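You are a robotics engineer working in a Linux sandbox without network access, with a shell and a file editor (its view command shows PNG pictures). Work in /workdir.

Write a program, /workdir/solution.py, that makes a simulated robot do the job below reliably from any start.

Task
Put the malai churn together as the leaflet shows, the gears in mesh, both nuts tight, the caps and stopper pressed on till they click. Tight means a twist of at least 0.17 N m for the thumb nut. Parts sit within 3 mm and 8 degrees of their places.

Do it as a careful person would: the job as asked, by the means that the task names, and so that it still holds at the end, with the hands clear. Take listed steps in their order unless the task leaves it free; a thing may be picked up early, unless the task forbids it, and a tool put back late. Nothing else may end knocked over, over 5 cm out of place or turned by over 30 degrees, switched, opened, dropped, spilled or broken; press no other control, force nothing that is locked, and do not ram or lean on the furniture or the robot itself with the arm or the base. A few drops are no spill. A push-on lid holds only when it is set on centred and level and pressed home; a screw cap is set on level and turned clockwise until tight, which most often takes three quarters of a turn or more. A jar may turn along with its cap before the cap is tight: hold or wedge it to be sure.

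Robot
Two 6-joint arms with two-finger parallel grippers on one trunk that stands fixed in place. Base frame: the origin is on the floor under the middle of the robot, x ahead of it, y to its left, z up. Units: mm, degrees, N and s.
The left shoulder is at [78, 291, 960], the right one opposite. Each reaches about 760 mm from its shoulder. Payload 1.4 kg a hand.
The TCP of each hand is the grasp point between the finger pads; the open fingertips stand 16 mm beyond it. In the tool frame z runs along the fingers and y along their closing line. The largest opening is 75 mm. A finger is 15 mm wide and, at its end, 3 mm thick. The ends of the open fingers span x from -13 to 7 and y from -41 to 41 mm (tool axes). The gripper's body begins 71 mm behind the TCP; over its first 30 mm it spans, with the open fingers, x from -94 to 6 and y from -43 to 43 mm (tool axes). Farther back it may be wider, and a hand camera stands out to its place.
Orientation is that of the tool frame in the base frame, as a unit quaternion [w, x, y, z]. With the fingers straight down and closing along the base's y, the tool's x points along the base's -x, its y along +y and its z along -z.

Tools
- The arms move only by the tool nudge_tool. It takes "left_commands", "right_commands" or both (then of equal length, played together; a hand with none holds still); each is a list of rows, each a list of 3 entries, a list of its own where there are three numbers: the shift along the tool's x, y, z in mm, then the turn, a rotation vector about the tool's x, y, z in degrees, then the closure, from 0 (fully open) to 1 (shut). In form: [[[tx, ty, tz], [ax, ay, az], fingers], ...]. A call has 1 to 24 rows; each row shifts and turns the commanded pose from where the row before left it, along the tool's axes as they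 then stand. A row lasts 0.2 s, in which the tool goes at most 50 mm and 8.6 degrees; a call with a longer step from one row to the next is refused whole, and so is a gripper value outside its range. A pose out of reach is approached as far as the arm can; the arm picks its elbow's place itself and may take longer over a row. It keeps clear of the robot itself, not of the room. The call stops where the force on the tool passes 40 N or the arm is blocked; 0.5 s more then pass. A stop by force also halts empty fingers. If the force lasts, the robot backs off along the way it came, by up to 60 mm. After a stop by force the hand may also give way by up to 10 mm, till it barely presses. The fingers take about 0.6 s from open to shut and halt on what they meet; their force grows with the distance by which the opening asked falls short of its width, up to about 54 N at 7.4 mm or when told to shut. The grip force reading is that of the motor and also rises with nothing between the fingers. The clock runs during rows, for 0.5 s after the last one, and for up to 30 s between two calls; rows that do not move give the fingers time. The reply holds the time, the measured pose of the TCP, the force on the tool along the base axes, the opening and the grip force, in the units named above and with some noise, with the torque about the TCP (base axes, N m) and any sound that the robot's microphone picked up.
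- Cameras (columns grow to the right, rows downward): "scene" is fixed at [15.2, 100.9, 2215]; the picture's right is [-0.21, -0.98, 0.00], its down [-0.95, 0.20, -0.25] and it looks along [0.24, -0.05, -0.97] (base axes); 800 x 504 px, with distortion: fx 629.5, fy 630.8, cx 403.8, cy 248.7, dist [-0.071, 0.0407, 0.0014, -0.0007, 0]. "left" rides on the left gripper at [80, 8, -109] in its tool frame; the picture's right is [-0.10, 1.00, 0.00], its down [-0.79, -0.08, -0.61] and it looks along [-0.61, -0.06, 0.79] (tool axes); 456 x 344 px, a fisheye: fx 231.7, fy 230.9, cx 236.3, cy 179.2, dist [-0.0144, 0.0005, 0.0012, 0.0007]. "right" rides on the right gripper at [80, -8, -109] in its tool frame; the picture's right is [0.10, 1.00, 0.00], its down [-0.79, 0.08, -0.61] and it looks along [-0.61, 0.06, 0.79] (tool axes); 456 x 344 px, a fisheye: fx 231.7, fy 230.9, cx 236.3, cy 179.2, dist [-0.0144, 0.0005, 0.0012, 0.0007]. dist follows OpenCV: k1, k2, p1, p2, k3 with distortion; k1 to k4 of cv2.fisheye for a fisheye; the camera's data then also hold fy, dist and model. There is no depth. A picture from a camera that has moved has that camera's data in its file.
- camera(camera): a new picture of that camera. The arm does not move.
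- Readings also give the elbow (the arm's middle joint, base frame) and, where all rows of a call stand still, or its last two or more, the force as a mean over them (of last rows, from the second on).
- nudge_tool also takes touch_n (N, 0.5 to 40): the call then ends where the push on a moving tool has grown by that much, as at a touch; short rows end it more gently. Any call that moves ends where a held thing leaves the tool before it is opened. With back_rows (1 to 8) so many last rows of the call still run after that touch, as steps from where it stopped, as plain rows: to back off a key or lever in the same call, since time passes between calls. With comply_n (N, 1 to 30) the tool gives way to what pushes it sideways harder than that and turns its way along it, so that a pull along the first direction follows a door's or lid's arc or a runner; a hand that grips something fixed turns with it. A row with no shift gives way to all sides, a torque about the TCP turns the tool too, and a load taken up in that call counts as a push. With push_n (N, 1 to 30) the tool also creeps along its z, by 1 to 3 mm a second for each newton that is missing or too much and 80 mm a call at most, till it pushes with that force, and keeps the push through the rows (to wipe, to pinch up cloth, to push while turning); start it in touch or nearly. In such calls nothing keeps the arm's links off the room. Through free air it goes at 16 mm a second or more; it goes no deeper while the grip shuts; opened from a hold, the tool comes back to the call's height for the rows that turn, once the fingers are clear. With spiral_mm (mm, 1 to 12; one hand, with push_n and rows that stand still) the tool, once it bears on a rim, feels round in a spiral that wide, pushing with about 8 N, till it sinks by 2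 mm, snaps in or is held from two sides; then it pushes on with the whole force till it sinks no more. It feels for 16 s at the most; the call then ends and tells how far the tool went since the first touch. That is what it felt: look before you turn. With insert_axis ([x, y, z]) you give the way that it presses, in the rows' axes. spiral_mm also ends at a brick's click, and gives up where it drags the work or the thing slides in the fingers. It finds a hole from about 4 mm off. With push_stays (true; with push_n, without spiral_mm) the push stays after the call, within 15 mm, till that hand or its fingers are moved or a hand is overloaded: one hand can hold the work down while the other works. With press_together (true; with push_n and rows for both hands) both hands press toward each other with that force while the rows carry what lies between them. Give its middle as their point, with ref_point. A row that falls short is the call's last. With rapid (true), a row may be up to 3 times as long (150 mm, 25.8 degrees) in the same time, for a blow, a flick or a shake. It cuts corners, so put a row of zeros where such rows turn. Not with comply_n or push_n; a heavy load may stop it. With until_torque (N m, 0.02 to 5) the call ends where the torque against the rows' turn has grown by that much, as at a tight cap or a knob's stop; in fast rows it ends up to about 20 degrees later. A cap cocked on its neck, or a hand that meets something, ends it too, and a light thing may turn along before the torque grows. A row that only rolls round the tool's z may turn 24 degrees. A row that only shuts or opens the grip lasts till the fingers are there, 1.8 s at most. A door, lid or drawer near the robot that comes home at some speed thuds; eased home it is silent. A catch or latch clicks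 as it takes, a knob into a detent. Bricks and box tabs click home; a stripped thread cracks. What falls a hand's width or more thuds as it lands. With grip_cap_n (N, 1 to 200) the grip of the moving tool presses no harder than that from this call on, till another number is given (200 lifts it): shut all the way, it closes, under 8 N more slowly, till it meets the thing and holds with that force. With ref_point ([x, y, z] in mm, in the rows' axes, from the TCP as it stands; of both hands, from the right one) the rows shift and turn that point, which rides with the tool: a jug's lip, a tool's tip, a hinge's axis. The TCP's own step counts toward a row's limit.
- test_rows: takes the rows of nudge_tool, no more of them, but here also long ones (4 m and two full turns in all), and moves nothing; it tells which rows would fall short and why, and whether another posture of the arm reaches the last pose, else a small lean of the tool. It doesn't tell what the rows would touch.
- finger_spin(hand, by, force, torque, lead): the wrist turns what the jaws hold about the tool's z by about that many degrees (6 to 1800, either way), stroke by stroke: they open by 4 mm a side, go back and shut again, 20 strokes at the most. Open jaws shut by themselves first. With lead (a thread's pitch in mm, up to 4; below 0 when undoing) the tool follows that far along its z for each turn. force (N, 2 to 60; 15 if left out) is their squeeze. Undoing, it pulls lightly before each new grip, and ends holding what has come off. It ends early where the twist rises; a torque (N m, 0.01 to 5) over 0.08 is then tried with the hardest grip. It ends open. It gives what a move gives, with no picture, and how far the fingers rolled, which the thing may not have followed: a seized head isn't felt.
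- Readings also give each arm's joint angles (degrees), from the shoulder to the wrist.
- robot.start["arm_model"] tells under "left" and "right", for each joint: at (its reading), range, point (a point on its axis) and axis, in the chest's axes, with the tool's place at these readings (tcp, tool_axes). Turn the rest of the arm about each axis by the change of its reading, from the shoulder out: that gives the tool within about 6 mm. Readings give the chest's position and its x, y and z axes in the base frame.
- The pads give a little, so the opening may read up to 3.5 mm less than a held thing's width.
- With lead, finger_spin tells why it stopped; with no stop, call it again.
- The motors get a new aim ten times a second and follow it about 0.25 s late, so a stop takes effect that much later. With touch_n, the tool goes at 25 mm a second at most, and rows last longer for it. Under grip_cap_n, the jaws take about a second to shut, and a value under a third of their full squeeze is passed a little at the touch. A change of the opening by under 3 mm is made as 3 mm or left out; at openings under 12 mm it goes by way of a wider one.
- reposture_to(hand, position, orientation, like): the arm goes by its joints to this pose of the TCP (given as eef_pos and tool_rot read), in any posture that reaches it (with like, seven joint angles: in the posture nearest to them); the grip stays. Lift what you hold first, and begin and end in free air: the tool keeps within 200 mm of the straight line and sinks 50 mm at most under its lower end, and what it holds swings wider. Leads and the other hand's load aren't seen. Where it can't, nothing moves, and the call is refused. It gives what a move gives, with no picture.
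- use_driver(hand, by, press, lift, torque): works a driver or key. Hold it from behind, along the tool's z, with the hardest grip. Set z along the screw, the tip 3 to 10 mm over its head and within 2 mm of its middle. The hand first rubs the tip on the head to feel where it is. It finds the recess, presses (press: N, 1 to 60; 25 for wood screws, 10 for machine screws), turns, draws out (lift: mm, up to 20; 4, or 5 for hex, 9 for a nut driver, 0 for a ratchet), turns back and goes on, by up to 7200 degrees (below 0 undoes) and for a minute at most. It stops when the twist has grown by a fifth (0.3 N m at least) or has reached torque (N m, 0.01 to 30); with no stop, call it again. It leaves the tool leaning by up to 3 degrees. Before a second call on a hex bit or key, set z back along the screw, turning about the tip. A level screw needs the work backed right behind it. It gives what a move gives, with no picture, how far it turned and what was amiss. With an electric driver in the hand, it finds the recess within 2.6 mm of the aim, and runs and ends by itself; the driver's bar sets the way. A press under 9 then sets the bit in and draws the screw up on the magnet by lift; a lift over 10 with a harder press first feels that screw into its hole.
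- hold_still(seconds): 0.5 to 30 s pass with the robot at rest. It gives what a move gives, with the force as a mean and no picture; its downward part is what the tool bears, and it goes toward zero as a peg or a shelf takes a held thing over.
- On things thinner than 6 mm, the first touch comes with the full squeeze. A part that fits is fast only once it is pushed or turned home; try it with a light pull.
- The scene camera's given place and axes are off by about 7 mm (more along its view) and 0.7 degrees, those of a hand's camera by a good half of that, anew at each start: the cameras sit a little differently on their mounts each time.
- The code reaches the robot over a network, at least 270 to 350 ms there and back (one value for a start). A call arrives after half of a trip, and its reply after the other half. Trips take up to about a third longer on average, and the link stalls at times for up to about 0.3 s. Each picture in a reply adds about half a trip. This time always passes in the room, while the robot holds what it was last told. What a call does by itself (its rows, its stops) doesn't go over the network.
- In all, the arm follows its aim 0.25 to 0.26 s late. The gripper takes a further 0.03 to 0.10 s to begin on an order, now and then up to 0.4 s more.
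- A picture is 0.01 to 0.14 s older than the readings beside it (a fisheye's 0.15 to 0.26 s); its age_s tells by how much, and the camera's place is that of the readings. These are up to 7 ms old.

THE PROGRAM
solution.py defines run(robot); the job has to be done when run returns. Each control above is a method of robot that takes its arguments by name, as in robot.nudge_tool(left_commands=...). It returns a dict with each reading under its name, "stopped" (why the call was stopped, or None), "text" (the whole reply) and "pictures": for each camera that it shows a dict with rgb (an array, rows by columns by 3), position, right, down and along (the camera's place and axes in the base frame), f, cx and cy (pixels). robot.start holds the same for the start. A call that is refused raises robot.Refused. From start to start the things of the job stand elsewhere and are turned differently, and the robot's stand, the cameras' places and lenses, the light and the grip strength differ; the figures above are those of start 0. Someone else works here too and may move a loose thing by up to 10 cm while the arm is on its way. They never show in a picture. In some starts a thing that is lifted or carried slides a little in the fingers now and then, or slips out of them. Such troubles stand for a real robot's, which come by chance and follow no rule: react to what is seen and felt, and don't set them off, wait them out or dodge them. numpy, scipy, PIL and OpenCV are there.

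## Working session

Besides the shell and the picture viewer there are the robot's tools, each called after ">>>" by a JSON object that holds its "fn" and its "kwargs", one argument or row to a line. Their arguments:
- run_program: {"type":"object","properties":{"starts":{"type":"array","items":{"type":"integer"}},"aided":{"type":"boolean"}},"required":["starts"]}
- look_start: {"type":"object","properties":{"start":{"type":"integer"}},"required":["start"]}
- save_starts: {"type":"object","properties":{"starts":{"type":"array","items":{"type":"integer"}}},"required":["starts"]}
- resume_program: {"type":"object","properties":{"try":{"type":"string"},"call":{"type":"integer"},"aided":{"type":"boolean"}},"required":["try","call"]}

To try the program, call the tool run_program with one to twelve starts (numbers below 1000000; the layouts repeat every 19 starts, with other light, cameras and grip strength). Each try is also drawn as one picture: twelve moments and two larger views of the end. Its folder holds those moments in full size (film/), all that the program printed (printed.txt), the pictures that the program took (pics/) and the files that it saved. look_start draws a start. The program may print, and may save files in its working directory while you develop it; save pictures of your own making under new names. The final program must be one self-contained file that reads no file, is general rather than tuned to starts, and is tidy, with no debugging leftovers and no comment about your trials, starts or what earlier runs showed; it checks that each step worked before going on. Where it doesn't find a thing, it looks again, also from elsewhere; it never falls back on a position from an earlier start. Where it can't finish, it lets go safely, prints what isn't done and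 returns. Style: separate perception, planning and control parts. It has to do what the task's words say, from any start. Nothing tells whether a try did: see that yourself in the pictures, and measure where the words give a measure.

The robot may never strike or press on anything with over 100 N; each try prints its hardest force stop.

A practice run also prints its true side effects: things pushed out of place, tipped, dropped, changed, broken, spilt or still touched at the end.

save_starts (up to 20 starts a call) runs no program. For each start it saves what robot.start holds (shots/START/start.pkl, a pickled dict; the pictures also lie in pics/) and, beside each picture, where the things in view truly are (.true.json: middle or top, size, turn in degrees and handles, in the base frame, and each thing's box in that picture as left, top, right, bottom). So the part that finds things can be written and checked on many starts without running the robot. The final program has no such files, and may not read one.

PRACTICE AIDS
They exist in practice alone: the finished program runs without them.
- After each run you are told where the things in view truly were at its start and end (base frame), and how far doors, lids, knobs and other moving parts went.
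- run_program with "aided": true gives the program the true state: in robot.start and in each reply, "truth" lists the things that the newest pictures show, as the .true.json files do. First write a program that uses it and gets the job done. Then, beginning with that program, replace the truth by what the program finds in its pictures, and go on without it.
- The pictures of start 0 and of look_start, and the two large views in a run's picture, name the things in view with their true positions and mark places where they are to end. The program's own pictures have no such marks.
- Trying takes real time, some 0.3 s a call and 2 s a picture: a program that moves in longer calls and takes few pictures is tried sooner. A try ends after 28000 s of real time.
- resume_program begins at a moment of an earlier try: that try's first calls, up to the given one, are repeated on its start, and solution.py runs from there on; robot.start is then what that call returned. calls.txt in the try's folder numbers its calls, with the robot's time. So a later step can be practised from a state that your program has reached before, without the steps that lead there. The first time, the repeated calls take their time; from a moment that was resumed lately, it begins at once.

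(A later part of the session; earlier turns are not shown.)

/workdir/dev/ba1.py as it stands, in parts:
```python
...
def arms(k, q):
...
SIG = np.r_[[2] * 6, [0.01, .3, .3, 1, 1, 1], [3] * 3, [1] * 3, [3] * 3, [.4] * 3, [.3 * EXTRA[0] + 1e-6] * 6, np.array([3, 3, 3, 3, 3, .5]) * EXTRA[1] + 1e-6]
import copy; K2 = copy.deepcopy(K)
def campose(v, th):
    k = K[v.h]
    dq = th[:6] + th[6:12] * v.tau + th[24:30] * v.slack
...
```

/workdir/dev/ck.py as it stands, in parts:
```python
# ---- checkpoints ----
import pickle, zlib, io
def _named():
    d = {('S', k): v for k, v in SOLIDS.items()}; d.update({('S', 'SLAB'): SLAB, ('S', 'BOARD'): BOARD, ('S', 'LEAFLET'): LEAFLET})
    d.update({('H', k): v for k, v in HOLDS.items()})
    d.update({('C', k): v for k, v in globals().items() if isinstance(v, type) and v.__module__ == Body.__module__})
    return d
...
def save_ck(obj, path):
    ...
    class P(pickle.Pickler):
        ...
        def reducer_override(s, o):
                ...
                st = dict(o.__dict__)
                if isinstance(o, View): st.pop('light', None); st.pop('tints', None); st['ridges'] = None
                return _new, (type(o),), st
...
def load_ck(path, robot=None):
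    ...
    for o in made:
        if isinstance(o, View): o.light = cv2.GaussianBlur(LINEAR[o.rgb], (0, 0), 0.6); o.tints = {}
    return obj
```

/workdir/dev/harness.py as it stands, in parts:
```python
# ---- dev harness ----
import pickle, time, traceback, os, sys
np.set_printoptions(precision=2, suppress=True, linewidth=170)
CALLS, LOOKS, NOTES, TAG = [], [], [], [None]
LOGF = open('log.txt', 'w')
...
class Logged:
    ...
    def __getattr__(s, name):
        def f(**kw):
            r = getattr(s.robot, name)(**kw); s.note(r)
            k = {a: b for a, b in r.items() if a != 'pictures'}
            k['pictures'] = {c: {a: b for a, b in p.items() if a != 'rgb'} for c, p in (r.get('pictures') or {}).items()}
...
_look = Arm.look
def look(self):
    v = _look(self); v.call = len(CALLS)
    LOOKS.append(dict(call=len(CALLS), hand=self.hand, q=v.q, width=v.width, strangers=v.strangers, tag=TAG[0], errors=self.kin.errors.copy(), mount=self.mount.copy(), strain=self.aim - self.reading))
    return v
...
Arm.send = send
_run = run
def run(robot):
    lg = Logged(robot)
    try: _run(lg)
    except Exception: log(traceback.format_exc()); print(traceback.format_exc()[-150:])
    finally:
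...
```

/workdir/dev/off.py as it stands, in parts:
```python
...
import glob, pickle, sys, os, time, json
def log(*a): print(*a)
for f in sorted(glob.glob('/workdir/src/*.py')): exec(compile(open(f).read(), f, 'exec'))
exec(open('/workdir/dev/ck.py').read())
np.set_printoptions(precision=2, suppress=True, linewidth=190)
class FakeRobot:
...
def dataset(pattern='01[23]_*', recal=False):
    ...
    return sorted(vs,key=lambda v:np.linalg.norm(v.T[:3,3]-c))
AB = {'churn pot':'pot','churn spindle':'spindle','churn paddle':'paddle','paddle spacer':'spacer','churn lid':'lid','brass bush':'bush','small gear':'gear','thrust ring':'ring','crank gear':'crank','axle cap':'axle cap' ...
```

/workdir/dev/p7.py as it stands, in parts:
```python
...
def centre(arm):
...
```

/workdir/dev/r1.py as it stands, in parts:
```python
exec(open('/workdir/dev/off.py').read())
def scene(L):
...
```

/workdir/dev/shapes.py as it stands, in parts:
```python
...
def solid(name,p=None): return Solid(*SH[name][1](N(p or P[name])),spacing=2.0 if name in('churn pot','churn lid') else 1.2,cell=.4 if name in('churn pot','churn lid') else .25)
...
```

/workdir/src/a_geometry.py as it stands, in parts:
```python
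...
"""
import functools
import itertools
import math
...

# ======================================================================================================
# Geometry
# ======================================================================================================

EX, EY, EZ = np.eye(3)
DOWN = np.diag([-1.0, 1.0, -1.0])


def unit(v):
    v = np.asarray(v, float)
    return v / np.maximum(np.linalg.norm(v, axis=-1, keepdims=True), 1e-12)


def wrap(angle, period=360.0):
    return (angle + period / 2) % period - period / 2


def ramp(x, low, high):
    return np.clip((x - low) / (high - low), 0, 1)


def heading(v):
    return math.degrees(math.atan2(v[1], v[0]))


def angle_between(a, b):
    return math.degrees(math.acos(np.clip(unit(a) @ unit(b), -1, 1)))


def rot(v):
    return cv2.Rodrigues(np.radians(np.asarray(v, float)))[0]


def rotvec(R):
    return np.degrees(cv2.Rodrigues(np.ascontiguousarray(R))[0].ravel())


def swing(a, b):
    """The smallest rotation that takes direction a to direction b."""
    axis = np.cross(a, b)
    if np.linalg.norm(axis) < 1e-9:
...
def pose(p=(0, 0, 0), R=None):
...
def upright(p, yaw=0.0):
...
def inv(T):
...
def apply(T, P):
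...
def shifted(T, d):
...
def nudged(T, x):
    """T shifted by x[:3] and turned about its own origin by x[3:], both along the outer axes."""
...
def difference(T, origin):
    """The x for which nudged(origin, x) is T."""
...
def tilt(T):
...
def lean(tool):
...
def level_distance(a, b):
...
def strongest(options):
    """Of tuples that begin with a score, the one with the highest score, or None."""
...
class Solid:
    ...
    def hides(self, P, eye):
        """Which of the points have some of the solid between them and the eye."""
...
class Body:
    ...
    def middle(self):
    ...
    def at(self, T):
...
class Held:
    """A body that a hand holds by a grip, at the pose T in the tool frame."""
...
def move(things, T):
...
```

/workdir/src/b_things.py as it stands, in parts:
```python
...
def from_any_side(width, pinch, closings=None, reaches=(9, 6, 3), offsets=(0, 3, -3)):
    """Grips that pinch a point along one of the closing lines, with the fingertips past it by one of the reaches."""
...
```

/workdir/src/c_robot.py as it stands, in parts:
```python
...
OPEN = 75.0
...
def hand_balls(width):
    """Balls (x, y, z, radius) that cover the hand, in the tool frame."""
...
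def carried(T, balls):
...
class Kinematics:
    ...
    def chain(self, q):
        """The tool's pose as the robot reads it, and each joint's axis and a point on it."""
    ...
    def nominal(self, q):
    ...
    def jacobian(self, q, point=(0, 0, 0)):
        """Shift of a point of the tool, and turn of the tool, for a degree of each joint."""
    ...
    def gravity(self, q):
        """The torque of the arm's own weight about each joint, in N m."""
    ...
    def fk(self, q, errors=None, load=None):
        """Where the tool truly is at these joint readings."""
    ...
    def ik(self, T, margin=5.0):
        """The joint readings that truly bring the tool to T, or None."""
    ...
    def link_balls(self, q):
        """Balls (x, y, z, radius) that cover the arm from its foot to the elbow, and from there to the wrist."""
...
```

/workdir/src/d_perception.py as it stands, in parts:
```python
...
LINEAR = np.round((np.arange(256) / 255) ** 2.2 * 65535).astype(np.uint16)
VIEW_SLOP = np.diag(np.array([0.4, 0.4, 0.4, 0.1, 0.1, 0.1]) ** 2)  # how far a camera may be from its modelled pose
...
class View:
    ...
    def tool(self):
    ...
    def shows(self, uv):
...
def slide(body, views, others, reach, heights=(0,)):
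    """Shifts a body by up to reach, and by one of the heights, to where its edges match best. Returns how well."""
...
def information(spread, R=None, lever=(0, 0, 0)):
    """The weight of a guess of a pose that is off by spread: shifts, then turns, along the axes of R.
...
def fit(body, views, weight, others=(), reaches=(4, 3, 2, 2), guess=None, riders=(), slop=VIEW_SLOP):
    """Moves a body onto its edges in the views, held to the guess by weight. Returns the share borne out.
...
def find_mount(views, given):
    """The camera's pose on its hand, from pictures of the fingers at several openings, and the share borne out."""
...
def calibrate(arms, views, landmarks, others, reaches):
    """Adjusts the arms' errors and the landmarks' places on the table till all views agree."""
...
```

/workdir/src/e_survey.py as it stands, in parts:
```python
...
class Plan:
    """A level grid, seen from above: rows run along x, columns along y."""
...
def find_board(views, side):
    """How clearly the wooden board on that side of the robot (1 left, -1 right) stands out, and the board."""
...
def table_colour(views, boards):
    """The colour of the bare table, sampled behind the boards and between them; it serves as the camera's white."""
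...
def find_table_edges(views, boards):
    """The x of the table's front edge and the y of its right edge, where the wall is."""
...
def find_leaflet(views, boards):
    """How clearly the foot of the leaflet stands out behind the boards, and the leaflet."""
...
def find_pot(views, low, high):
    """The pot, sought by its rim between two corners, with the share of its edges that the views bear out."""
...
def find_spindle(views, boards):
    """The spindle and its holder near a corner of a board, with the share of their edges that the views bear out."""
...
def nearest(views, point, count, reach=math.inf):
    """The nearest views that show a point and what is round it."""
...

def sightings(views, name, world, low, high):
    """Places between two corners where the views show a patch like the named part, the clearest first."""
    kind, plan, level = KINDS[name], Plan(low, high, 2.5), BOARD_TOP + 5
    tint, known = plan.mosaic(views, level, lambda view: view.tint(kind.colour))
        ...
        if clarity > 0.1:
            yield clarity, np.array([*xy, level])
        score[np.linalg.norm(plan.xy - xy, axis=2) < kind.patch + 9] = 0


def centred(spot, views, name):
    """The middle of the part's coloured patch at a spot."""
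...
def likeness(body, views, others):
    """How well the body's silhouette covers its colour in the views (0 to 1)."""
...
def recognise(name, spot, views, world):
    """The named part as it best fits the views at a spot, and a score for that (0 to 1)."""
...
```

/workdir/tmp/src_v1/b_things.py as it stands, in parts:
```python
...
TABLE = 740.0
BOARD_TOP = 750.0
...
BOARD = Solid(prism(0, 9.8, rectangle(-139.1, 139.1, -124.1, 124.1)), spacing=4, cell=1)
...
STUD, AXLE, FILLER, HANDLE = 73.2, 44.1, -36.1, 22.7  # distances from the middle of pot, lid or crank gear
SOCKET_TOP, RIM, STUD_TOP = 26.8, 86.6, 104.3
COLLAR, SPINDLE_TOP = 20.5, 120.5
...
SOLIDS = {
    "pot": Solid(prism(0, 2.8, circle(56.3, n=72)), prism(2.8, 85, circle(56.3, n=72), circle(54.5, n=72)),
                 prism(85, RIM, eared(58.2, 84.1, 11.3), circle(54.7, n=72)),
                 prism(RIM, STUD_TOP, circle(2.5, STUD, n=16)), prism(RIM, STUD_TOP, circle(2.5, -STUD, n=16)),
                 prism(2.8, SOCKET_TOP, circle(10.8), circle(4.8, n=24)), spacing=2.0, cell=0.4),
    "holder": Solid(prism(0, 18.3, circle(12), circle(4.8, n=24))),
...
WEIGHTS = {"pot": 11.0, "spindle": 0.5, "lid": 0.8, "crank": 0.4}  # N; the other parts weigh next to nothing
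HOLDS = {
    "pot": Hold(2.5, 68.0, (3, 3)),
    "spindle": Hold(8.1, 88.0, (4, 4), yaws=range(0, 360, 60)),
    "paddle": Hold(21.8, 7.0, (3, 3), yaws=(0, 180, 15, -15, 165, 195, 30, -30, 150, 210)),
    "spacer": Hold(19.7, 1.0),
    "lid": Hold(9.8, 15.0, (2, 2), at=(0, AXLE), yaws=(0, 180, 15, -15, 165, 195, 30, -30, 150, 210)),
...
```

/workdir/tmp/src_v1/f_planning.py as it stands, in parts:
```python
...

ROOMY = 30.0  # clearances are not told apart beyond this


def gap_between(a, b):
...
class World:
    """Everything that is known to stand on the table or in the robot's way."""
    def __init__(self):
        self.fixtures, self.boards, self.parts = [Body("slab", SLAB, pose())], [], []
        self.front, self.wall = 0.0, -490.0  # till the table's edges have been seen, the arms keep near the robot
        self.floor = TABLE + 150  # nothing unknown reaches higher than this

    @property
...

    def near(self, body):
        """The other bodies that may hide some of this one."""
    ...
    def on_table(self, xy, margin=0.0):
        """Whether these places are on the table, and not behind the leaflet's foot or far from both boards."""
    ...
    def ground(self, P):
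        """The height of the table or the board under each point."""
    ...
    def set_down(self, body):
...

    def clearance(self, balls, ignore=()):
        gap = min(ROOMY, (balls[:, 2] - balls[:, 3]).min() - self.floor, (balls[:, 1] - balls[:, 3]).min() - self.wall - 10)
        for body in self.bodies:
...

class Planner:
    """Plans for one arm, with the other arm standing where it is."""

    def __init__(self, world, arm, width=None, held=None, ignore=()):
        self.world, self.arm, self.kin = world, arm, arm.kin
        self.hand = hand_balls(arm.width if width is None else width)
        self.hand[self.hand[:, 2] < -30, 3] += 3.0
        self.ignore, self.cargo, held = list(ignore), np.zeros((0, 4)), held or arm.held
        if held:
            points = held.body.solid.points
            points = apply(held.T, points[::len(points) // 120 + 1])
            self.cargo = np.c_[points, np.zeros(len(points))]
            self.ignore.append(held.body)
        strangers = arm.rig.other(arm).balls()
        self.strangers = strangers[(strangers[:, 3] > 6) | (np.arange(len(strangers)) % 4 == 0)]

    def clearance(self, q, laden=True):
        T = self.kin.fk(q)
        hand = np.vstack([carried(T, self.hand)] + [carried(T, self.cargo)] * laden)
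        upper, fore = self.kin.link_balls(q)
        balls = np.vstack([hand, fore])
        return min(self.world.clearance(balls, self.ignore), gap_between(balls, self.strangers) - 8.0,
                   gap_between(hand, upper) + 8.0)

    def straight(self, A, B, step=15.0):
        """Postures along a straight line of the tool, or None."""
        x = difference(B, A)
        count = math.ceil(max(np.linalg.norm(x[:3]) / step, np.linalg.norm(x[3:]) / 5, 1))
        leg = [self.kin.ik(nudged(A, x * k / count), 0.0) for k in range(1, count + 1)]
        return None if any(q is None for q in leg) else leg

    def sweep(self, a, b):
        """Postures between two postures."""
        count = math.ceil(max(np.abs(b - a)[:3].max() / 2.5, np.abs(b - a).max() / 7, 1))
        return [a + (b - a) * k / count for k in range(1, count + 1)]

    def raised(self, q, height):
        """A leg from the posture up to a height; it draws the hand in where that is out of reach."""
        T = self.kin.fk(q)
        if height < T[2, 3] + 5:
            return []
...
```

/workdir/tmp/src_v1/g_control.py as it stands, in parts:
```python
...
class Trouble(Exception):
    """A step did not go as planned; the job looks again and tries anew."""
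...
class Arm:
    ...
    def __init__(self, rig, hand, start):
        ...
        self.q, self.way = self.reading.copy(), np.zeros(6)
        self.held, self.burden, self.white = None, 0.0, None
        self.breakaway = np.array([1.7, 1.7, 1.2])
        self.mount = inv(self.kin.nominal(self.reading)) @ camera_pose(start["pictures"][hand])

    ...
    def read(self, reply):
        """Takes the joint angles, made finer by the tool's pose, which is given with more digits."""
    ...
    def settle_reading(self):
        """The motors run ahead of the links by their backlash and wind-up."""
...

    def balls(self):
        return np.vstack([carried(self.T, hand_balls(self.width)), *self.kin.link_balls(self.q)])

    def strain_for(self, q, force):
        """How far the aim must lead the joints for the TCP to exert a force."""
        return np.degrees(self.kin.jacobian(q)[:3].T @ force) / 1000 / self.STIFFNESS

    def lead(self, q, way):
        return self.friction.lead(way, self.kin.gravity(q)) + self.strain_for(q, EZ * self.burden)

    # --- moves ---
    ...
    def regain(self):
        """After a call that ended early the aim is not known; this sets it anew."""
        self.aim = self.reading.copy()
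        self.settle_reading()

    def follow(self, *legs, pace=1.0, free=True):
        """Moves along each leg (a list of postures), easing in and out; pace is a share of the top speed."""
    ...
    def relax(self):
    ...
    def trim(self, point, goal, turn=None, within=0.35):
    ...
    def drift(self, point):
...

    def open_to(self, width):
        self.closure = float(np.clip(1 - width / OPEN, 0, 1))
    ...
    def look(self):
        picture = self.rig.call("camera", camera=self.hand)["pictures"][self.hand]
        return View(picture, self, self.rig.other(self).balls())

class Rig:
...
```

```bash
cd /workdir; python3 - <<'E'
p='src/f_planning.py'; s=open(p).read()
s=s.replace('''    def clearance(self, balls, ignore=()):
        gap = min(ROOMY, (balls[:, 2] - balls[:, 3]).min() - self.floor, (balls[:, 1] - balls[:, 3]).min() - self.wall - 10)''','''    def ledge_distance(self, P):
        beyond = [(np.abs(apply(inv(board.T), P)[:, :2]) - BOARD.high[:2] + 1).max(1) for board in self.boards]
        return np.abs(beyond).min(0)

    def room(self, P, part):
        """How far each point is from all that stands on the table, the part and the boards apart."""
        return np.min([body.distance(P) for body in self.fixtures + self.parts if body is not part], axis=0)

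    def clearance(self, balls, ignore=(), floor=TABLE):
        gap = min(ROOMY, (balls[:, 2] - balls[:, 3]).min() - floor, (balls[:, 1] - balls[:, 3]).min() - self.wall - 10)''')
s=s.replace('''        self.floor = TABLE + 150  # nothing unknown reaches higher than this
''','')
s=s.replace('''ROOMY = 30.0  # clearances are not told apart beyond this
''','''ROOMY = 30.0  # clearances are not told apart beyond this
CRUISE = TABLE + 55  # no loose part reaches higher, wherever it may have got to
''')
s=s.replace('''        self.front, self.wall = 0.0, -490.0  # till the table's edges have been seen, the arms keep near the robot
''','''        self.front = self.wall = -math.inf
''')
a=s.index('class Planner:')
s=s[:a]+'''class Planner:
    """Plans for one arm, with the other arm at its resting place."""

    def __init__(self, world, arm, width=None, ignore=()):
        self.world, self.arm, self.kin = world, arm, arm.kin
        self.hand = hand_balls(arm.width if width is None else width)
        self.hand[self.hand[:, 2] < -30, 3] += 3.0
        self.ignore, self.cargo = list(ignore), np.zeros((0, 4))
        if arm.held:
            points = arm.held.body.solid.points
            points = apply(arm.held.T, points[::len(points) // 120 + 1])
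            self.cargo = np.c_[points, np.zeros(len(points))]
            self.ignore.append(arm.held.body)
        other = arm.rig.other(arm)
        strangers = other.balls(other.home)
        self.strangers = strangers[(strangers[:, 3] > 6) | (np.arange(len(strangers)) % 4 == 0)]

    def clearance(self, q, laden=True, floor=TABLE):
        T = self.kin.fk(q)
        hand = np.vstack([carried(T, self.hand)] + [carried(T, self.cargo)] * laden)
        upper, fore = self.kin.link_balls(q)
        balls = np.vstack([hand, fore])
        return min(self.world.clearance(balls, self.ignore, floor), gap_between(balls, self.strangers) - 8.0,
                   gap_between(hand, upper) + 8.0)

    def rate(self, T, away=None):
        """How well the tool can stand at T and come there from T shifted by away; None if it can't."""
        away = -30 * T[:3, 2] if away is None else away
        q = self.kin.ik(T)
        if q is None or self.clearance(q, False) < -1.2:
            return None
        high, near = (self.kin.ik(shifted(T, d)) for d in (away, 5 * unit(away)))
        if high is None or near is None:
            return None
        room = min(self.clearance(near, False), self.clearance(high, False))
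        slack = min(np.minimum(p - self.kin.limits[:, 0], self.kin.limits[:, 1] - p).min() for p in (q, high))
        return None if room < 1.0 else min(room, 6.0) + min(slack, 20) / 5 - abs(q[5]) / 40 - max(0, 45 - q[2]) / 10

    def straight(self, A, B, step=15.0):
        """Postures along a straight line of the tool, or None."""
        x = difference(B, A)
        count = math.ceil(max(np.linalg.norm(x[:3]) / step, np.linalg.norm(x[3:]) / 5, 1))
        leg = [self.kin.ik(nudged(A, x * k / count), 0.0) for k in range(1, count + 1)]
        return None if any(q is None for q in leg) else leg

    def sweep(self, a, b):
        """Postures between two postures."""
        count = math.ceil(max(np.abs(b - a)[:3].max() / 2.5, np.abs(b - a).max() / 7, 1))
        return [a + (b - a) * k / count for k in range(1, count + 1)]

    def raised(self, q, height):
        """A leg from the posture up to a height; it draws the hand in or out where that is out of reach."""
        T = self.kin.fk(q)
        if height < T[2, 3] + 5:
            return []
        inward = unit((self.kin.foot - T[:3, 3]) * [1, 1, 0])
        for pull in (0, 8, 20, -20, 45, -45, 80, -80, 130):
            leg = self.straight(T, shifted(T, inward * pull + EZ * (height - T[2, 3])))
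            if leg:
                return leg
        return None

    def route(self, start, goal, margin=15.0, cruise=CRUISE):
        """Legs that bring the arm from posture to posture by the lowest free way, or None."""
        ends = [min(margin, self.clearance(q)) - 2.0 for q in (start, goal)]
        free = lambda leg, gap, floor=TABLE: all(self.clearance(q, floor=floor) >= gap for q in leg[::-1])
        low = min(self.kin.fk(q)[2, 3] for q in (start, goal))
        for height in low + np.array([0, 25, 50, 80, 110, 140, 180, 230, 290]):
            up, down = self.raised(start, height), self.raised(goal, height)
            if up is None or down is None:
                continue
            across = self.sweep((up or [start])[-1], (down or [goal])[-1])
            short = np.abs(across[-1] - start).max() < 8
            if (free(across, min(ends)) if short else free(across, margin - 2.0, cruise - margin)) \\
                    and free(up, ends[0]) and free(down, ends[1]):
                return [leg for leg in (up, across, down[-2::-1] + [goal] if down else []) if leg]
        return None

    def detour(self, start, goal):
        """Legs from posture to posture by way of the arm's resting place, or None."""
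        halves = self.route(start, self.arm.home, 8.0), self.route(self.arm.home, goal, 8.0)
        return None if None in halves else halves[0] + halves[1]

    def viewpoint(self, target, size, bearing):
        """A posture from which the camera sees all within size of the target, looking about along the bearing."""
        outward = heading(target - self.kin.foot)
        tall = [body for body in self.world.parts if body.distance(target[None])[0] > 12]
        for distance in (115 + size) * np.array([1, 1.15, 1.35, 1.65, 2.1]):
            above = min(26.0, 40 - math.degrees(size / distance))
            for slope, swerve in ((36, 0), (36, 20), (36, -20), (48, 0), (22, 0), (48, 30), (48, -30), (8, 0)):
                eye = target + rot(EZ * (bearing + swerve)) @ rot(-EY * slope) @ EZ * distance
                if any(body.solid.hides(apply(inv(body.T), target[None]), apply(inv(body.T), eye))[0] for body in tall):
                    continue
                for rise, turn in itertools.product((above, above - 10), (0, 0.4)):
                    yaw = bearing + swerve + turn * wrap(outward - bearing - swerve)
                    R = rot(EZ * yaw) @ rot(-EY * (slope + rise - 37)) @ DOWN
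                    q = self.kin.ik(pose(eye - R @ self.arm.mount[:3, 3], R))
                    if q is not None and self.clearance(q, floor=CRUISE - 18) >= 18:
                        return q
        return None


# ======================================================================================================
# Planning: grips, and places to put things down
# ======================================================================================================

def side_grips(part):
    """The grips from any side that suit how the part lies, each with how far the tool leans for it."""
    R, foot = part.T[:3, :3], apply(part.T, part.solid.points)[:, 2].min()
    for grip in itertools.chain(*(from_any_side(*pinch) for pinch in PINCHES[part.name])):
        closing, along = R[2] @ grip.T[:3, 1:3]
        if abs(closing) < 0.27 and along < -0.55:
            balls = carried(grip.T, hand_balls(grip.width + 2))
            if lowest(part.T, balls) > foot - 1.2 and (part.solid.distance(balls[:, :3]) - balls[:, 3]).min() > -1:
                yield grip, math.degrees(math.acos(min(-along, 1)))


def lowest(T, balls):
    return (apply(T, balls[:, :3])[:, 2] - balls[:, 3]).min()


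def plan_mount(world, arm, part, churn, place):
    """The best grip and yaw with which the arm can take the part straight to its place, or None."""
    grips = UPRIGHT_GRIPS[part.name] if tilt(part.T) < 4 else []
    if part.name == "spindle" and not grips:
        grips = [grip for grip, _ in side_grips(part) if lean(grip.T) < 50]
    found, rated = [], {}
    for grip in grips:
        first = Planner(world, arm, grip.width + 12, [part]).rate(part.T @ grip.T)
        placer = Planner(world, arm, grip.width + 8, [part])
        for yaw in churn.yaws(place) if first is not None else ():
            seat = churn.seat(place, yaw, place.drop)
            key = tuple(np.round((seat @ grip.T)[:3].ravel(), 2))
            if key not in rated:
                rated[key] = placer.rate(seat @ grip.T, churn.mouth(place, 0, yaw, 28)[:3, 3] - seat[:3, 3])
                if rated[key] is not None and place.home == "screw":
                    rated[key] -= abs(arm.kin.ik(seat @ grip.T)[5]) / 10
            if rated[key] is not None:
                found.append((first + rated[key] - grip.cost, grip, yaw))
    return strongest(found)


def transfers(world, arm, part, options, count):
    """The first workable ones of some options, each (cost, grip, poses for the part), as (score, grip, pose)."""
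    planners = functools.lru_cache(lambda width: Planner(world, arm, width + 12, [part]))
    picks = functools.lru_cache(None)(lambda grip: planners(grip.width).rate(part.T @ grip.T))
    found = []
    for cost, grip, poses in sorted(options, key=lambda option: option[0]):
        if picks(grip) is not None:
            rated = [(planners(grip.width).rate(T @ grip.T), T) for T in poses]
            workable = [(picks(grip) + rating - cost, grip, T) for rating, T in rated if rating is not None]
            found, count = found + workable, count - bool(workable)
            if count == 0:
                break
    return sorted(found, key=lambda option: -option[0])


def free_spots(world, arm, part):
    """A few places apart from each other where the part can be put down within easy reach, the best first."""
    xy, radius = Plan((150, -600), (600, 650), 15.0).xy.reshape(-1, 2), part.solid.radius
    P = np.c_[xy, np.zeros(len(xy))][world.on_table(xy, radius + 35)]
    P[:, 2] = world.ground(P)
    room, ledge = world.room(P + 8 * EZ, part) - radius, world.ledge_distance(P) - min(radius, 60)
    score = np.minimum(room, 50) + np.minimum(ledge, 30) + 2 * (P[:, 2] - TABLE) - np.abs(level_distance(P, arm.kin.foot) - 350) / 4
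    score[(room < 5) | (ledge < 3)] = -np.inf
    for _ in range(3):
        if np.isfinite(score).any():
            spot = P[np.argmax(score)]
            yield spot
            score[level_distance(P, spot) < 60] = -np.inf


def ways_down(part, grips, spot, tilts):
    """Options for putting the part down at a spot, tilted by one of the tilts so that the tool leans the less."""
    kind = KINDS[part.name]
    for grip, pick_lean in grips:
        flip = rot(EX * 180) if kind.two_faced and grip.T[2, 2] > 0 else np.eye(3)
        along = flip @ grip.T[:3, 2]
        axis = unit(np.cross(along, -EZ)) if abs(along[2]) < 0.999 else flip @ grip.T[:3, 1]
        for angle in tilts:
            R = rot(axis * angle) @ flip
            T = pose(-R @ kind.centre * [1, 1, 0] - EZ * (part.solid.points @ R[2]).min(), R)
            put_lean = lean(T @ grip.T)
            if put_lean < 64 and lowest(T @ grip.T, hand_balls(grip.width + 4)) > -1:
                cost = grip.cost + (pick_lean / 30) ** 2 + (put_lean / 30) ** 2 + abs(wrap(angle, 90)) / 8
                yield cost, grip, (upright(spot, yaw) @ T for yaw, T in zip(range(0, 360, 20), itertools.repeat(T)))


def plan_restage(world, arm, part, directly=False):
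    """A grip, and a pose in which to put the part down, so that it stands within easy reach or is a step nearer to that."""
    kind, grips, spots = KINDS[part.name], list(side_grips(part)), list(free_spots(world, arm, part))
    for spot in spots[:1 if directly else None]:
        found = transfers(world, arm, part, ways_down(part, grips, spot, range(0, kind.rights + 1, 5)), 1 if directly else 6)
        if found:
            return found[0]
    for spot in spots if kind.sides and not directly else ():
        for option in transfers(world, arm, part, ways_down(part, grips, spot, (80, 90, 100)), 4)[:12]:
            T = option[2]
            lying = part.at(pose(T[:3, 3], swing(T[:3, 2], unit(T[:3, 2] * [1, 1, 0])) @ T[:3, :3]))
            if plan_restage(world.swapped(part, lying), arm, lying, True):
                return option
    return None


def awkwardness(T, arms):
    """By how much the places on a pot at T are too far from the arms, or too near."""
    middles = [level_distance(T[:3, 3], arm.kin.foot) for arm in arms]
    studs = level_distance(apply(T, [[STUD, 0, 0], [-STUD, 0, 0]]), arms[1].kin.foot)
    return max(*middles, studs.max() - 15, 400) - 400 + 290 - min(*middles, 290)


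def plan_pot(world, arms, pot):
    """An arm, a grip and a pose that bring the pot within easy reach of both arms, or None if that gains little."""
    xy = Plan((220, -150), (460, 151), 10.0).xy.reshape(-1, 2)
    P = np.c_[xy, np.full(len(xy), TABLE)][world.on_table(xy, 80)]
    P = P[(world.ground(P) == TABLE) & (world.ledge_distance(P) > 72)]
    goals = [(awkwardness(T, arms) + 2 * max(0, 115 - room) + level_distance(p, pot.T[:3, 3]) / 20 + abs(turn) / 10, T)
             for p, room in zip(P, world.room(P + 15 * EZ, pot)) if room > 75
             for turn in (0, 25, -25, 50, -50) for T in [upright(p, heading(pot.T[:3, 0]) + turn)]]
    goals = sorted((goal for goal in goals if goal[0] < awkwardness(pot.T, arms) - 25), key=lambda goal: goal[0])[:60:4]
    options = [(cost / 5 + (pick_lean / 15) ** 2, grip, [T]) for grip, pick_lean in side_grips(pot) for cost, T in goals]
    plans = [(score, arm, grip, T) for arm in arms for score, grip, T in transfers(world, arm, pot, options, 12)[:1]]
    return strongest(plans)


'''
s=s.replace('''    def near(self, body):''','''    def swapped(self, part, other):
        """A copy of this world with another body instead of a part."""
        world = copy.copy(self)
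        world.parts = [other if body is part else body for body in self.parts]
        return world

    def near(self, body):''')
open(p,'w').write(s)
p='src/a_geometry.py'; s=open(p).read(); s=s.replace('import functools\n','import copy\nimport functools\n'); open(p,'w').write(s)

p='src/g_control.py'; s=open(p).read()
s=s.replace('''        self.held, self.burden, self.white = None, 0.0, None
''','''        self.held, self.burden, self.white = None, 0.0, None
        self.home = self.station(260, 335, 1000, 10, 0)
''')
s=s.replace('''    def balls(self):
        return np.vstack([carried(self.T, hand_balls(self.width)), *self.kin.link_balls(self.q)])

    def strain_for(self, q, force):
        """How far the aim must lead the joints for the TCP to exert a force."""
        return np.degrees(self.kin.jacobian(q)[:3].T @ force) / 1000 / self.STIFFNESS

    def lead(self, q, way):
        return self.friction.lead(way, self.kin.gravity(q)) + self.strain_for(q, EZ * self.burden)
''','''    def balls(self, q):
        return np.vstack([carried(self.kin.fk(q), hand_balls(self.width)), *self.kin.link_balls(q)])

    def station(self, x, y, z, yaw, outward):
        """The posture for a pose of the tool on the arm's own side of the robot."""
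        side = 1 if self.hand == "left" else -1
        return self.kin.ik(pose([x, side * y, z], rot(EZ * side * yaw) @ rot(-EY * outward) @ DOWN))

    def strain_for(self, q, force, point=(0, 0, 0)):
        """How far the aim must lead the joints for a point of the tool to exert a force."""
        return np.degrees(self.kin.jacobian(q, point)[:3].T @ force) / 1000 / self.STIFFNESS

    def lead(self, q, way):
        lead = self.friction.lead(way, self.kin.gravity(q))
        return lead + self.strain_for(q, EZ * self.burden, self.held.T[:3, 3]) if self.burden else lead
''')
s=s.replace('''        self.aim = self.reading.copy()
        self.settle_reading()

    def follow''','''        self.aim, T = self.reading.copy(), self.kin.nominal(self.reading)
        orientation = np.roll(Rotation.from_matrix(T[:3, :3]).as_quat(), 1)
        try:
            self.rig.call("reposture_to", hand=self.hand, position=T[:3, 3].tolist(), orientation=orientation.tolist(),
                          like=np.insert(self.aim, 2, 0).tolist())
        except self.rig.robot.Refused as refusal:
            log('REFUSED', refusal)  #D
            self.settle_reading()

    def follow''')
s=s.replace('self.rig.other(self).balls())','other.balls(other.q))').replace('''        picture = self.rig.call("camera", camera=self.hand)["pictures"][self.hand]
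''','''        picture, other = self.rig.call("camera", camera=self.hand)["pictures"][self.hand], self.rig.other(self)
''')
s=s.replace('''    def open_to(self, width):''','''    def spin(self, torque, lead):
        """Turns what the fingers hold clockwise, stroke by stroke. Tells why that stopped."""
        reply = self.rig.call("finger_spin", hand=self.hand, by=1080, force=15, torque=torque, lead=lead)
        log(' SPIN', reply["stopped"], reply["text"][reply["text"].find("fingers rolled"):].replace("\\n", "; "), self.T[:3, 3], self.q[5])  #D
        self.closure, self.way = float(np.clip(1 - self.width / OPEN, 0, 1)), np.zeros(6)
        self.regain()
        return reply["stopped"]

    def open_to(self, width):''')
s=s.rstrip()+'\n\n\n'
open(p,'w').write(s)

p='src/e_survey.py'; s=open(p).read()
s=s.replace('''def sightings(views, name, world, low, high):
    """Places between two corners where the views show a patch like the named part, the clearest first."""
    kind, plan, level = KINDS[name], Plan(low, high, 2.5), BOARD_TOP + 5''','''def sightings(views, name, world):
    """Places where the views show a patch like the named part, the clearest first."""
    kind, plan, level = KINDS[name], Plan((60, -700), (850, 700), 2.5), BOARD_TOP + 5''')
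s=s.replace("            yield clarity, np.array([*xy, level])","            yield np.array([*xy, level])")
s+='''# ======================================================================================================
# Perception: the part in the hand, and the churn as it grows
# ======================================================================================================

def see_held(view, spread):
    """Fits the part in the hand anew, given how far it may have moved there. Returns the share borne out."""
    held = view.held
    held.body.T = view.tool @ held.T
    weight = information(spread, view.tool[:3, :3], held.body.T[:3, :3] @ held.grip.pinch)
    score = fit(held.body, [view], weight + spin_lock(held.body), reaches=(5, 3, 2, 2), slop=VIEW_SLOP / 10)
    before, held.T = held.T, inv(view.tool) @ held.body.T
    log(' held %.2f' % score, difference(held.T, before), 'off grip', difference(held.T, inv(held.grip.T)))  #D
    return score


def spin_lock(body):
    """A weight that keeps a round part from being turned about its own axis."""
    is_round = body.name in KINDS and KINDS[body.name].round and body.name != "lid"
    return information([1e3, 1e3, 1e3, 1e3, 1e3, 0.1 if is_round else 1e3], body.T[:3, :3])


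class Churn:
    """The pot with the parts that are on it so far."""

    def __init__(self, pot):
        self.parts, self.hosts, self.views = [pot], {}, []

    def __getitem__(self, name):
        return next((part for part in self.parts if part.name == name), None)

    def add(self, part, place):
        self.parts.append(part)
        self.hosts[part], self.views = self[place.host], []

    def borne_by(self, host):
        return [body for part in self.hosts if self.hosts[part] is host for body in (part, *self.borne_by(part))]

    def seat(self, place, yaw, above=0.0):
        return self[place.host].T @ upright((*place.xy, place.z + above), yaw)

    def mouth(self, place, k, yaw, above=0.0):
        host, top = place.mouths[k]
        return pose(apply(self[host].T, (*place.xy, top + above)), self.seat(place, yaw)[:3, :3])

    def yaws(self, place):
        """The yaws that suit a place; for the small gear, those at which its teeth fall between the crank's."""
        if place.name != "gear":
            return place.yaws
        crank, spindle = self["crank"].T, self["spindle"].T
        line = heading(spindle[:3, 3] - crank[:3, 3])
        clash = lambda yaw: abs(wrap((heading(crank[:3, 0]) - line) * 26 / 360 + (heading(spindle[:3, 0]) + yaw - line) / 36 - 0.5, 1))
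        return sorted(place.yaws, key=clash)[:2]

    def refit(self, body, views, weight, guess=None, riders=(), reaches=(3, 2, 2)):
        before = body.T
        score = fit(body, views, weight, self.parts, reaches, guess, riders)
        move([part for part in self.borne_by(body) if part not in riders], body.T @ inv(before))
        return score

    def see(self, view, wide=False):
        """Fits the pot, the lid and the spindle to a new picture. Returns the share borne out."""
        pot, lid, spindle = self["pot"], self["lid"], self["spindle"]
        before, level = pot.T, upright((*pot.T[:2, 3], TABLE), heading(pot.T[:3, 0]))
        borne = self.refit(pot, [view], information([4, 4, 1, 0.3, 0.3, 4]), level, [lid] if lid else [],
                           (8, 5, 3, 2, 2) if wide else (3, 2, 2))
        move(self.views, pot.T @ inv(before))
        self.views = self.views[-2:] + [view]
        log(' pot %.2f' % borne, difference(pot.T, before), pot.T[:3, 3])  #D
        if lid:
            score = self.refit(lid, self.views, information([0.4, 0.4, 0.2, 0.1, 0.1, 0.4]))
            log(' lid %.2f' % score, difference(inv(pot.T) @ lid.T, pose()))  #D
        if spindle:
            guess = pose(apply(pot.T, EZ * (SOCKET_TOP - COLLAR)), swing(spindle.T[:3, 2], pot.T[:3, 2]) @ spindle.T[:3, :3])
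            score = self.refit(spindle, self.views, information([0.4, 0.4, 0.2, 1, 1, 1.5], None, COLLAR * EZ), guess,
                               reaches=(4, 3, 2, 2))
            log(' spindle %.2f' % score, 'yaw %.1f' % heading((inv(pot.T) @ spindle.T)[:3, 0]), 'top', apply(inv(pot.T) @ spindle.T, EZ * SPINDLE_TOP))  #D
        return borne


'''
open(p,'w').write(s)
E
cat > src/h_job.py <<'E'
class Mover:
    """Moves the arms along free ways; only one of them is away from its resting place at a time."""

    def __init__(self, rig, world):
        self.rig, self.world = rig, world

    def travel(self, arm, q, **options):
        if q is None:
            raise Trouble(f"that is out of the {arm.hand} arm's reach")
        if q is not arm.home:
            self.park(self.rig.other(arm))
        planner = Planner(self.world, arm)
        legs = planner.route(arm.q, q, **options) or planner.detour(arm.q, q)
        if legs is None:
            raise Trouble(f"there is no free way for the {arm.hand} arm")
        arm.follow(*legs)

    def travel_to(self, arm, T, **options):
        self.travel(arm, arm.kin.ik(T, 0.0), **options)

    def park(self, arm):
        if np.abs(arm.q - arm.home).max() > 4:
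            self.travel(arm, arm.home)

    def glide(self, arm, T, pace=0.5, free=True):
        leg = Planner(self.world, arm).straight(arm.T, T)
        if leg is None:
            raise Trouble(f"the {arm.hand} arm cannot go straight on")
        arm.follow(leg, pace=pace, free=free)

    def rise(self, arm, by):
        leg = Planner(self.world, arm).raised(arm.q, arm.T[2, 3] + by)
        if leg:
            arm.follow(leg, pace=0.5, free=False)

    def lower(self, arm, T):
        """Goes down to T in stages, so that the force stays low if the part sticks."""
        for _ in range(8):
            above = arm.T[2, 3] - T[2, 3]
            self.glide(arm, shifted(T, EZ * max(0.0, above - 24)), 0.3, False)
            sank = above - (arm.T[2, 3] - T[2, 3])
            log(' lower %.1f %.1f' % (above, sank), arm.force)  #D
            if above <= 24 or sank < 12:
                break


# ======================================================================================================
# The job: finding things
# ======================================================================================================

class Scout:
    """Looks round with the hand cameras, and keeps the world up to date."""

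    STATIONS = [(300, 310, 965, 0, -8), (370, 330, 960, 40, 5), (300, 320, 965, 90, -5), (400, 300, 960, -25, 15),
                (330, 170, 965, -20, -6), (400, 130, 965, -85, 5), (270, 90, 975, -50, 10), (290, 250, 965, -100, -12)]

    def __init__(self, mover):
        self.mover, self.world, self.arms, self.album = mover, mover.world, mover.rig.arms, []

    def survey(self):
        """Pictures of the whole table, from well above all that stands on it."""
        views = []
        for arm in self.arms:
            for station in self.STATIONS:
                arm.follow([arm.station(*station)])
                views.append(arm.look())
            arm.follow([arm.home])
        return views

    def get_bearings(self):
        """Finds the cameras' mounts, the arms' errors and all that is large. Returns the pot."""
        world = self.world
        for arm in self.arms:
            arm.follow([arm.home])
        for arm in self.arms:
            arm.follow([arm.station(330, 300, 960, 0, 10)])
            views = []
            for width in (20, 48, OPEN):
                arm.open_to(width)
                views.append(arm.look())
            arm.mount, borne = find_mount(views, arm.mount)
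            log('mount', borne)  #D
            arm.follow([arm.home])
        self.album = views = self.survey()
        own = {arm: [view for view in views if view.arm is arm] for arm in self.arms}
        world.boards = [find_board(own[arm], side)[1] for arm, side in zip(self.arms, (1, -1))]
        borne = calibrate(self.arms, views, world.boards, world.boards, (25, 18, 12, 8, 5, 3, 3, 2, 2))
        for arm in self.arms:
            arm.white = table_colour(own[arm], world.boards)
        world.front, world.wall = find_table_edges(views, world.boards)
        world.fixtures.append(find_leaflet(views, world.boards)[1])
        score, pot = find_pot(views, (180, -300), (700, 300))
        score2, spindle, holder = find_spindle(views, world.boards)
        log('bearings', borne, score, score2, pot.T[:3, 3], world.front, world.wall)  #D
        world.parts += [pot, spindle, holder]
        self.search([place.name for place in LEAFLET_STEPS], list(views))
        return pot

    def look_at(self, point, size):
        """Pictures of all within size of a point, from three sides."""
        arm = min(self.arms, key=lambda arm: level_distance(point, arm.kin.foot))
        outward, views = heading(point - arm.kin.foot), []
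        for swerve in (55, 0, -55) if arm.q[5] < 0 else (-55, 0, 55):
            q = Planner(self.world, arm).viewpoint(point, size, outward + swerve)
            if q is not None:
                self.mover.travel(arm, q)
                views.append(arm.look())
        if len(self.album) < 60 and views:
            self.album = self.album + views
            calibrate(self.arms, self.album, self.world.boards, self.world.boards, (3, 2))
        return views

    def count(self, name):
        return sum(part.name == name for part in self.world.parts)

    def examine(self, name, spot):
        """Looks closely at a spot where the named part may be, and notes what it is."""
        views = self.look_at(spot, SOLIDS[name].radius + 5)
        names = next((pair for pair in LOOKALIKES if name in pair), [name])
        score, part = strongest(recognise(other, spot, views, self.world) for other in names) if views else (0, None)
        log('examine', name, spot[:2], '%.2f' % score, part and (part.name, part.middle, 'tilt %.0f' % tilt(part.T), part.flat, truth(part)), [int(np.linalg.norm(v.T[:3, 3] - spot)) for v in views])  #D
        if score > 0.36:
            self.world.parts.append(part)

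    def search(self, names, views, tries=4):
        """Examines what resembles the named parts in the views, till there are as many as the leaflet shows."""
        for name in (name for name in KINDS if name in names):
            tried, needed = [], sum(place.name == name for place in LEAFLET_STEPS)
            while self.count(name) < needed and len(tried) < tries + needed:
                fresh = (spot for spot in sightings(views, name, self.world) if all(level_distance(spot, old) > 20 for old in tried))
                spot = next(fresh, None)
                if spot is None:
                    break
                tried.append(spot)
                self.examine(name, centred(spot, nearest(views, spot, 4), name))

    def find_again(self, part):
        """Seeks a part that is not known to be where it was: there, round about, and then on the whole table."""
        self.world.parts.remove(part)
        before, spot = self.count(part.name), np.array([*part.middle[:2], BOARD_TOP + 5])
        self.search([part.name], self.look_at(spot, 110), 2)
        if self.count(part.name) == before:
            self.find_anywhere(part.name)

    def find_anywhere(self, name):
        for arm in self.arms:
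            self.mover.park(arm)
        self.search([name], self.survey())


# ======================================================================================================
# The job: handling things
# ======================================================================================================

class Missing(Trouble):
    """A part is not where it was thought to be."""

    def __init__(self, part):
        super().__init__(f"the {part.name} is not where it was")
        self.part = part


class Handler:
    """Takes parts, puts them down and fits them to the churn, watching all the while."""

    def __init__(self, mover, churn):
        self.mover, self.world, self.churn = mover, mover.world, churn

    def confirm(self, part, view):
        """Fits a part that is about to be taken to a picture from just above it."""
        before, others = part.T, self.world.near(part)
        match = slide(part, [view], others, 7)
        spread = [3, 3, 0.3, 0.3, 0.3, 5] if part.flat else [3, 3, 0.5, 1.5, 1.5, 2]
        borne = fit(part, [view], information(spread) + spin_lock(part), others)
        alike = likeness(part, [view], []) if part.name in KINDS else 1.0
        log('confirm', part.name, 'match %.2f borne %.2f alike %.2f' % (match, borne, alike), difference(part.T, before), truth(part))  #D
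        if borne < 0.22 or alike < 0.25:
            part.T = before
            raise Missing(part)

    def pick(self, arm, part, grip):
        mover, T = self.mover, part.T @ grip.T
        mover.travel_to(arm, shifted(T, -30 * T[:3, 2]))
        arm.open_to(grip.width + 12)
        self.confirm(part, arm.look())
        T, point = part.T @ grip.T, apply(inv(grip.T), grip.pinch)
        mover.glide(arm, shifted(T, EZ * 1.5))
        arm.relax()
        log(' at', difference(arm.T, T), 'lean %.0f' % lean(T), arm.q)  #D
        for _ in range(5):
            high = apply(arm.T, point)[2] - apply(T, point)[2]
            arm.trim(point, apply(T, point) - arm.drift(point) * max(high, 0), within=1.2)
            high = apply(arm.T, point)[2] - apply(T, point)[2]
            if high <= grip.slack:
                break
            log(' dip %.1f' % high, arm.dip(high, point))  #D
        guess = inv(arm.T) @ part.T
        arm.open_to(0)
        log(' closed', difference(arm.T, T), arm.width, grip.width)  #D
        if not grip.width - 4.5 < arm.width < grip.width + 2.5:
            arm.open_to(grip.width + 12)
            mover.rise(arm, 40)
            raise Missing(part)
        arm.held = Held(part, grip, shifted(guess, -EY * apply(guess, grip.pinch)[1]))
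        arm.burden = WEIGHTS.get(part.name, 0.0)
        mover.rise(arm, 35)
        see_held(arm.look(), [2, 0.3, 0.7, 0.6, 2, 3])

    def let_go(self, arm, gap=8.0):
        held, arm.burden = arm.held, 0.0
        arm.relax()
        held.body.T, arm.held = arm.T @ held.T, None
        arm.open_to(held.grip.width + gap)

    def transfer(self, arm, part, grip, T):
        """Takes the part and puts it down at the pose T."""
        mover = self.mover
        self.pick(arm, part, grip)
        mover.travel_to(arm, shifted(T, EZ * 30) @ inv(arm.held.T), cruise=TABLE + 25 if part.name == "pot" else CRUISE)
        see_held(arm.look(), [1, 0.2, 1, 0.3, 1.5, 1])
        mover.glide(arm, shifted(T, EZ * 8) @ inv(arm.held.T), free=False)
        arm.burden = 0.0
        mover.glide(arm, shifted(T, -EZ) @ inv(arm.held.T), 0.3, False)
        for _ in range(3):
            high = (arm.T @ arm.held.T)[2, 3] - T[2, 3]
            log(' put high %.1f' % high, difference(arm.T @ arm.held.T, T), 'lean %.0f' % lean(arm.T), arm.force)  #D
            if high < 1.0 or arm.dip(high + 1) < 0.3 and high < 3:
                break
        arm.look()  #D
        self.let_go(arm, 12 if part.name == "pot" else 8)
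        mover.glide(arm, shifted(arm.T, -35 * arm.T[:3, 2]), 0.3, False)

    def aim_at(self, arm, place, k, yaw):
        """Hovers over a mouth, and trims till the part is in line with it."""
        churn = self.churn
        self.mover.glide(arm, churn.mouth(place, k, yaw, 5) @ inv(arm.held.T), free=False)
        arm.relax()
        for attempt in range(4):
            view = arm.look()
            see_held(view, [0.5, 0.2, 0.3, 0.3, 0.5, 1])
            churn.see(view)
            point, mouth, now = arm.held.T[:3, 3], churn.mouth(place, k, yaw), arm.T @ arm.held.T
            goal = mouth[:3, 3] - arm.drift(point) * (now[2, 3] - mouth[2, 3])
            turn = 0.0 if place.yaws is ANY_YAW else difference(mouth, now)[5]
            log(' hover gap %.1f' % (now[2, 3] - mouth[2, 3]), 'miss', (goal - now[:3, 3])[:2], 'turn', difference(mouth, now)[3:])  #D
            if level_distance(goal, now[:3, 3]) < 0.5 and abs(turn) < (0.5 if place.name == "lid" else 2) or attempt == 3:
                break
            arm.trim(point, goal, turn)

    def enter(self, arm, place, k, yaw):
        self.aim_at(arm, place, k, yaw)
        point, mouth = arm.held.T[:3, 3], self.churn.mouth(place, k, yaw)
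        depth = lambda: mouth[2, 3] - apply(arm.T, point)[2]
        enough = min(5.0, mouth[2, 3] - self.churn.seat(place, yaw, place.drop)[2, 3] - 2.0)
        for more in (2, 4, 7, 10):
            arm.dip(enough + more - depth(), point)
            log(' dip to %.1f of %.1f' % (depth(), enough), arm.force)  #D
            if depth() >= enough:
                return
        arm.look()  #D
        for radius, twist in ((1.0, 6), (2.0, 14)):
            arm.wiggle(point, radius, twist)
            log(' wiggled to %.1f of %.1f' % (depth(), enough), arm.force)  #D
            if depth() >= enough:
                return

    def mount(self, arm, part, grip, place, yaw):
        mover, churn = self.mover, self.churn
        self.pick(arm, part, grip)
        mover.travel_to(arm, churn.mouth(place, 0, yaw, 28) @ inv(arm.held.T))
        view = arm.look()
        see_held(view, [1, 0.2, 1, 0.3, 1.5, 1])
        churn.see(view, True)
        for k in range(len(place.mouths)):
            self.enter(arm, place, k, yaw)
        mover.lower(arm, churn.seat(place, yaw, place.drop - 2) @ inv(arm.held.T))
        log(' DOWN', difference(arm.T @ arm.held.T, churn.seat(place, yaw)), arm.force)  #D
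        high = lambda: (arm.T @ arm.held.T)[2, 3] - churn.seat(place, yaw, place.drop)[2, 3]
        if high() > 4 and place.home is None:
            arm.look()  #D
            arm.wiggle(arm.held.T[:3, 3], 1.0, 14)
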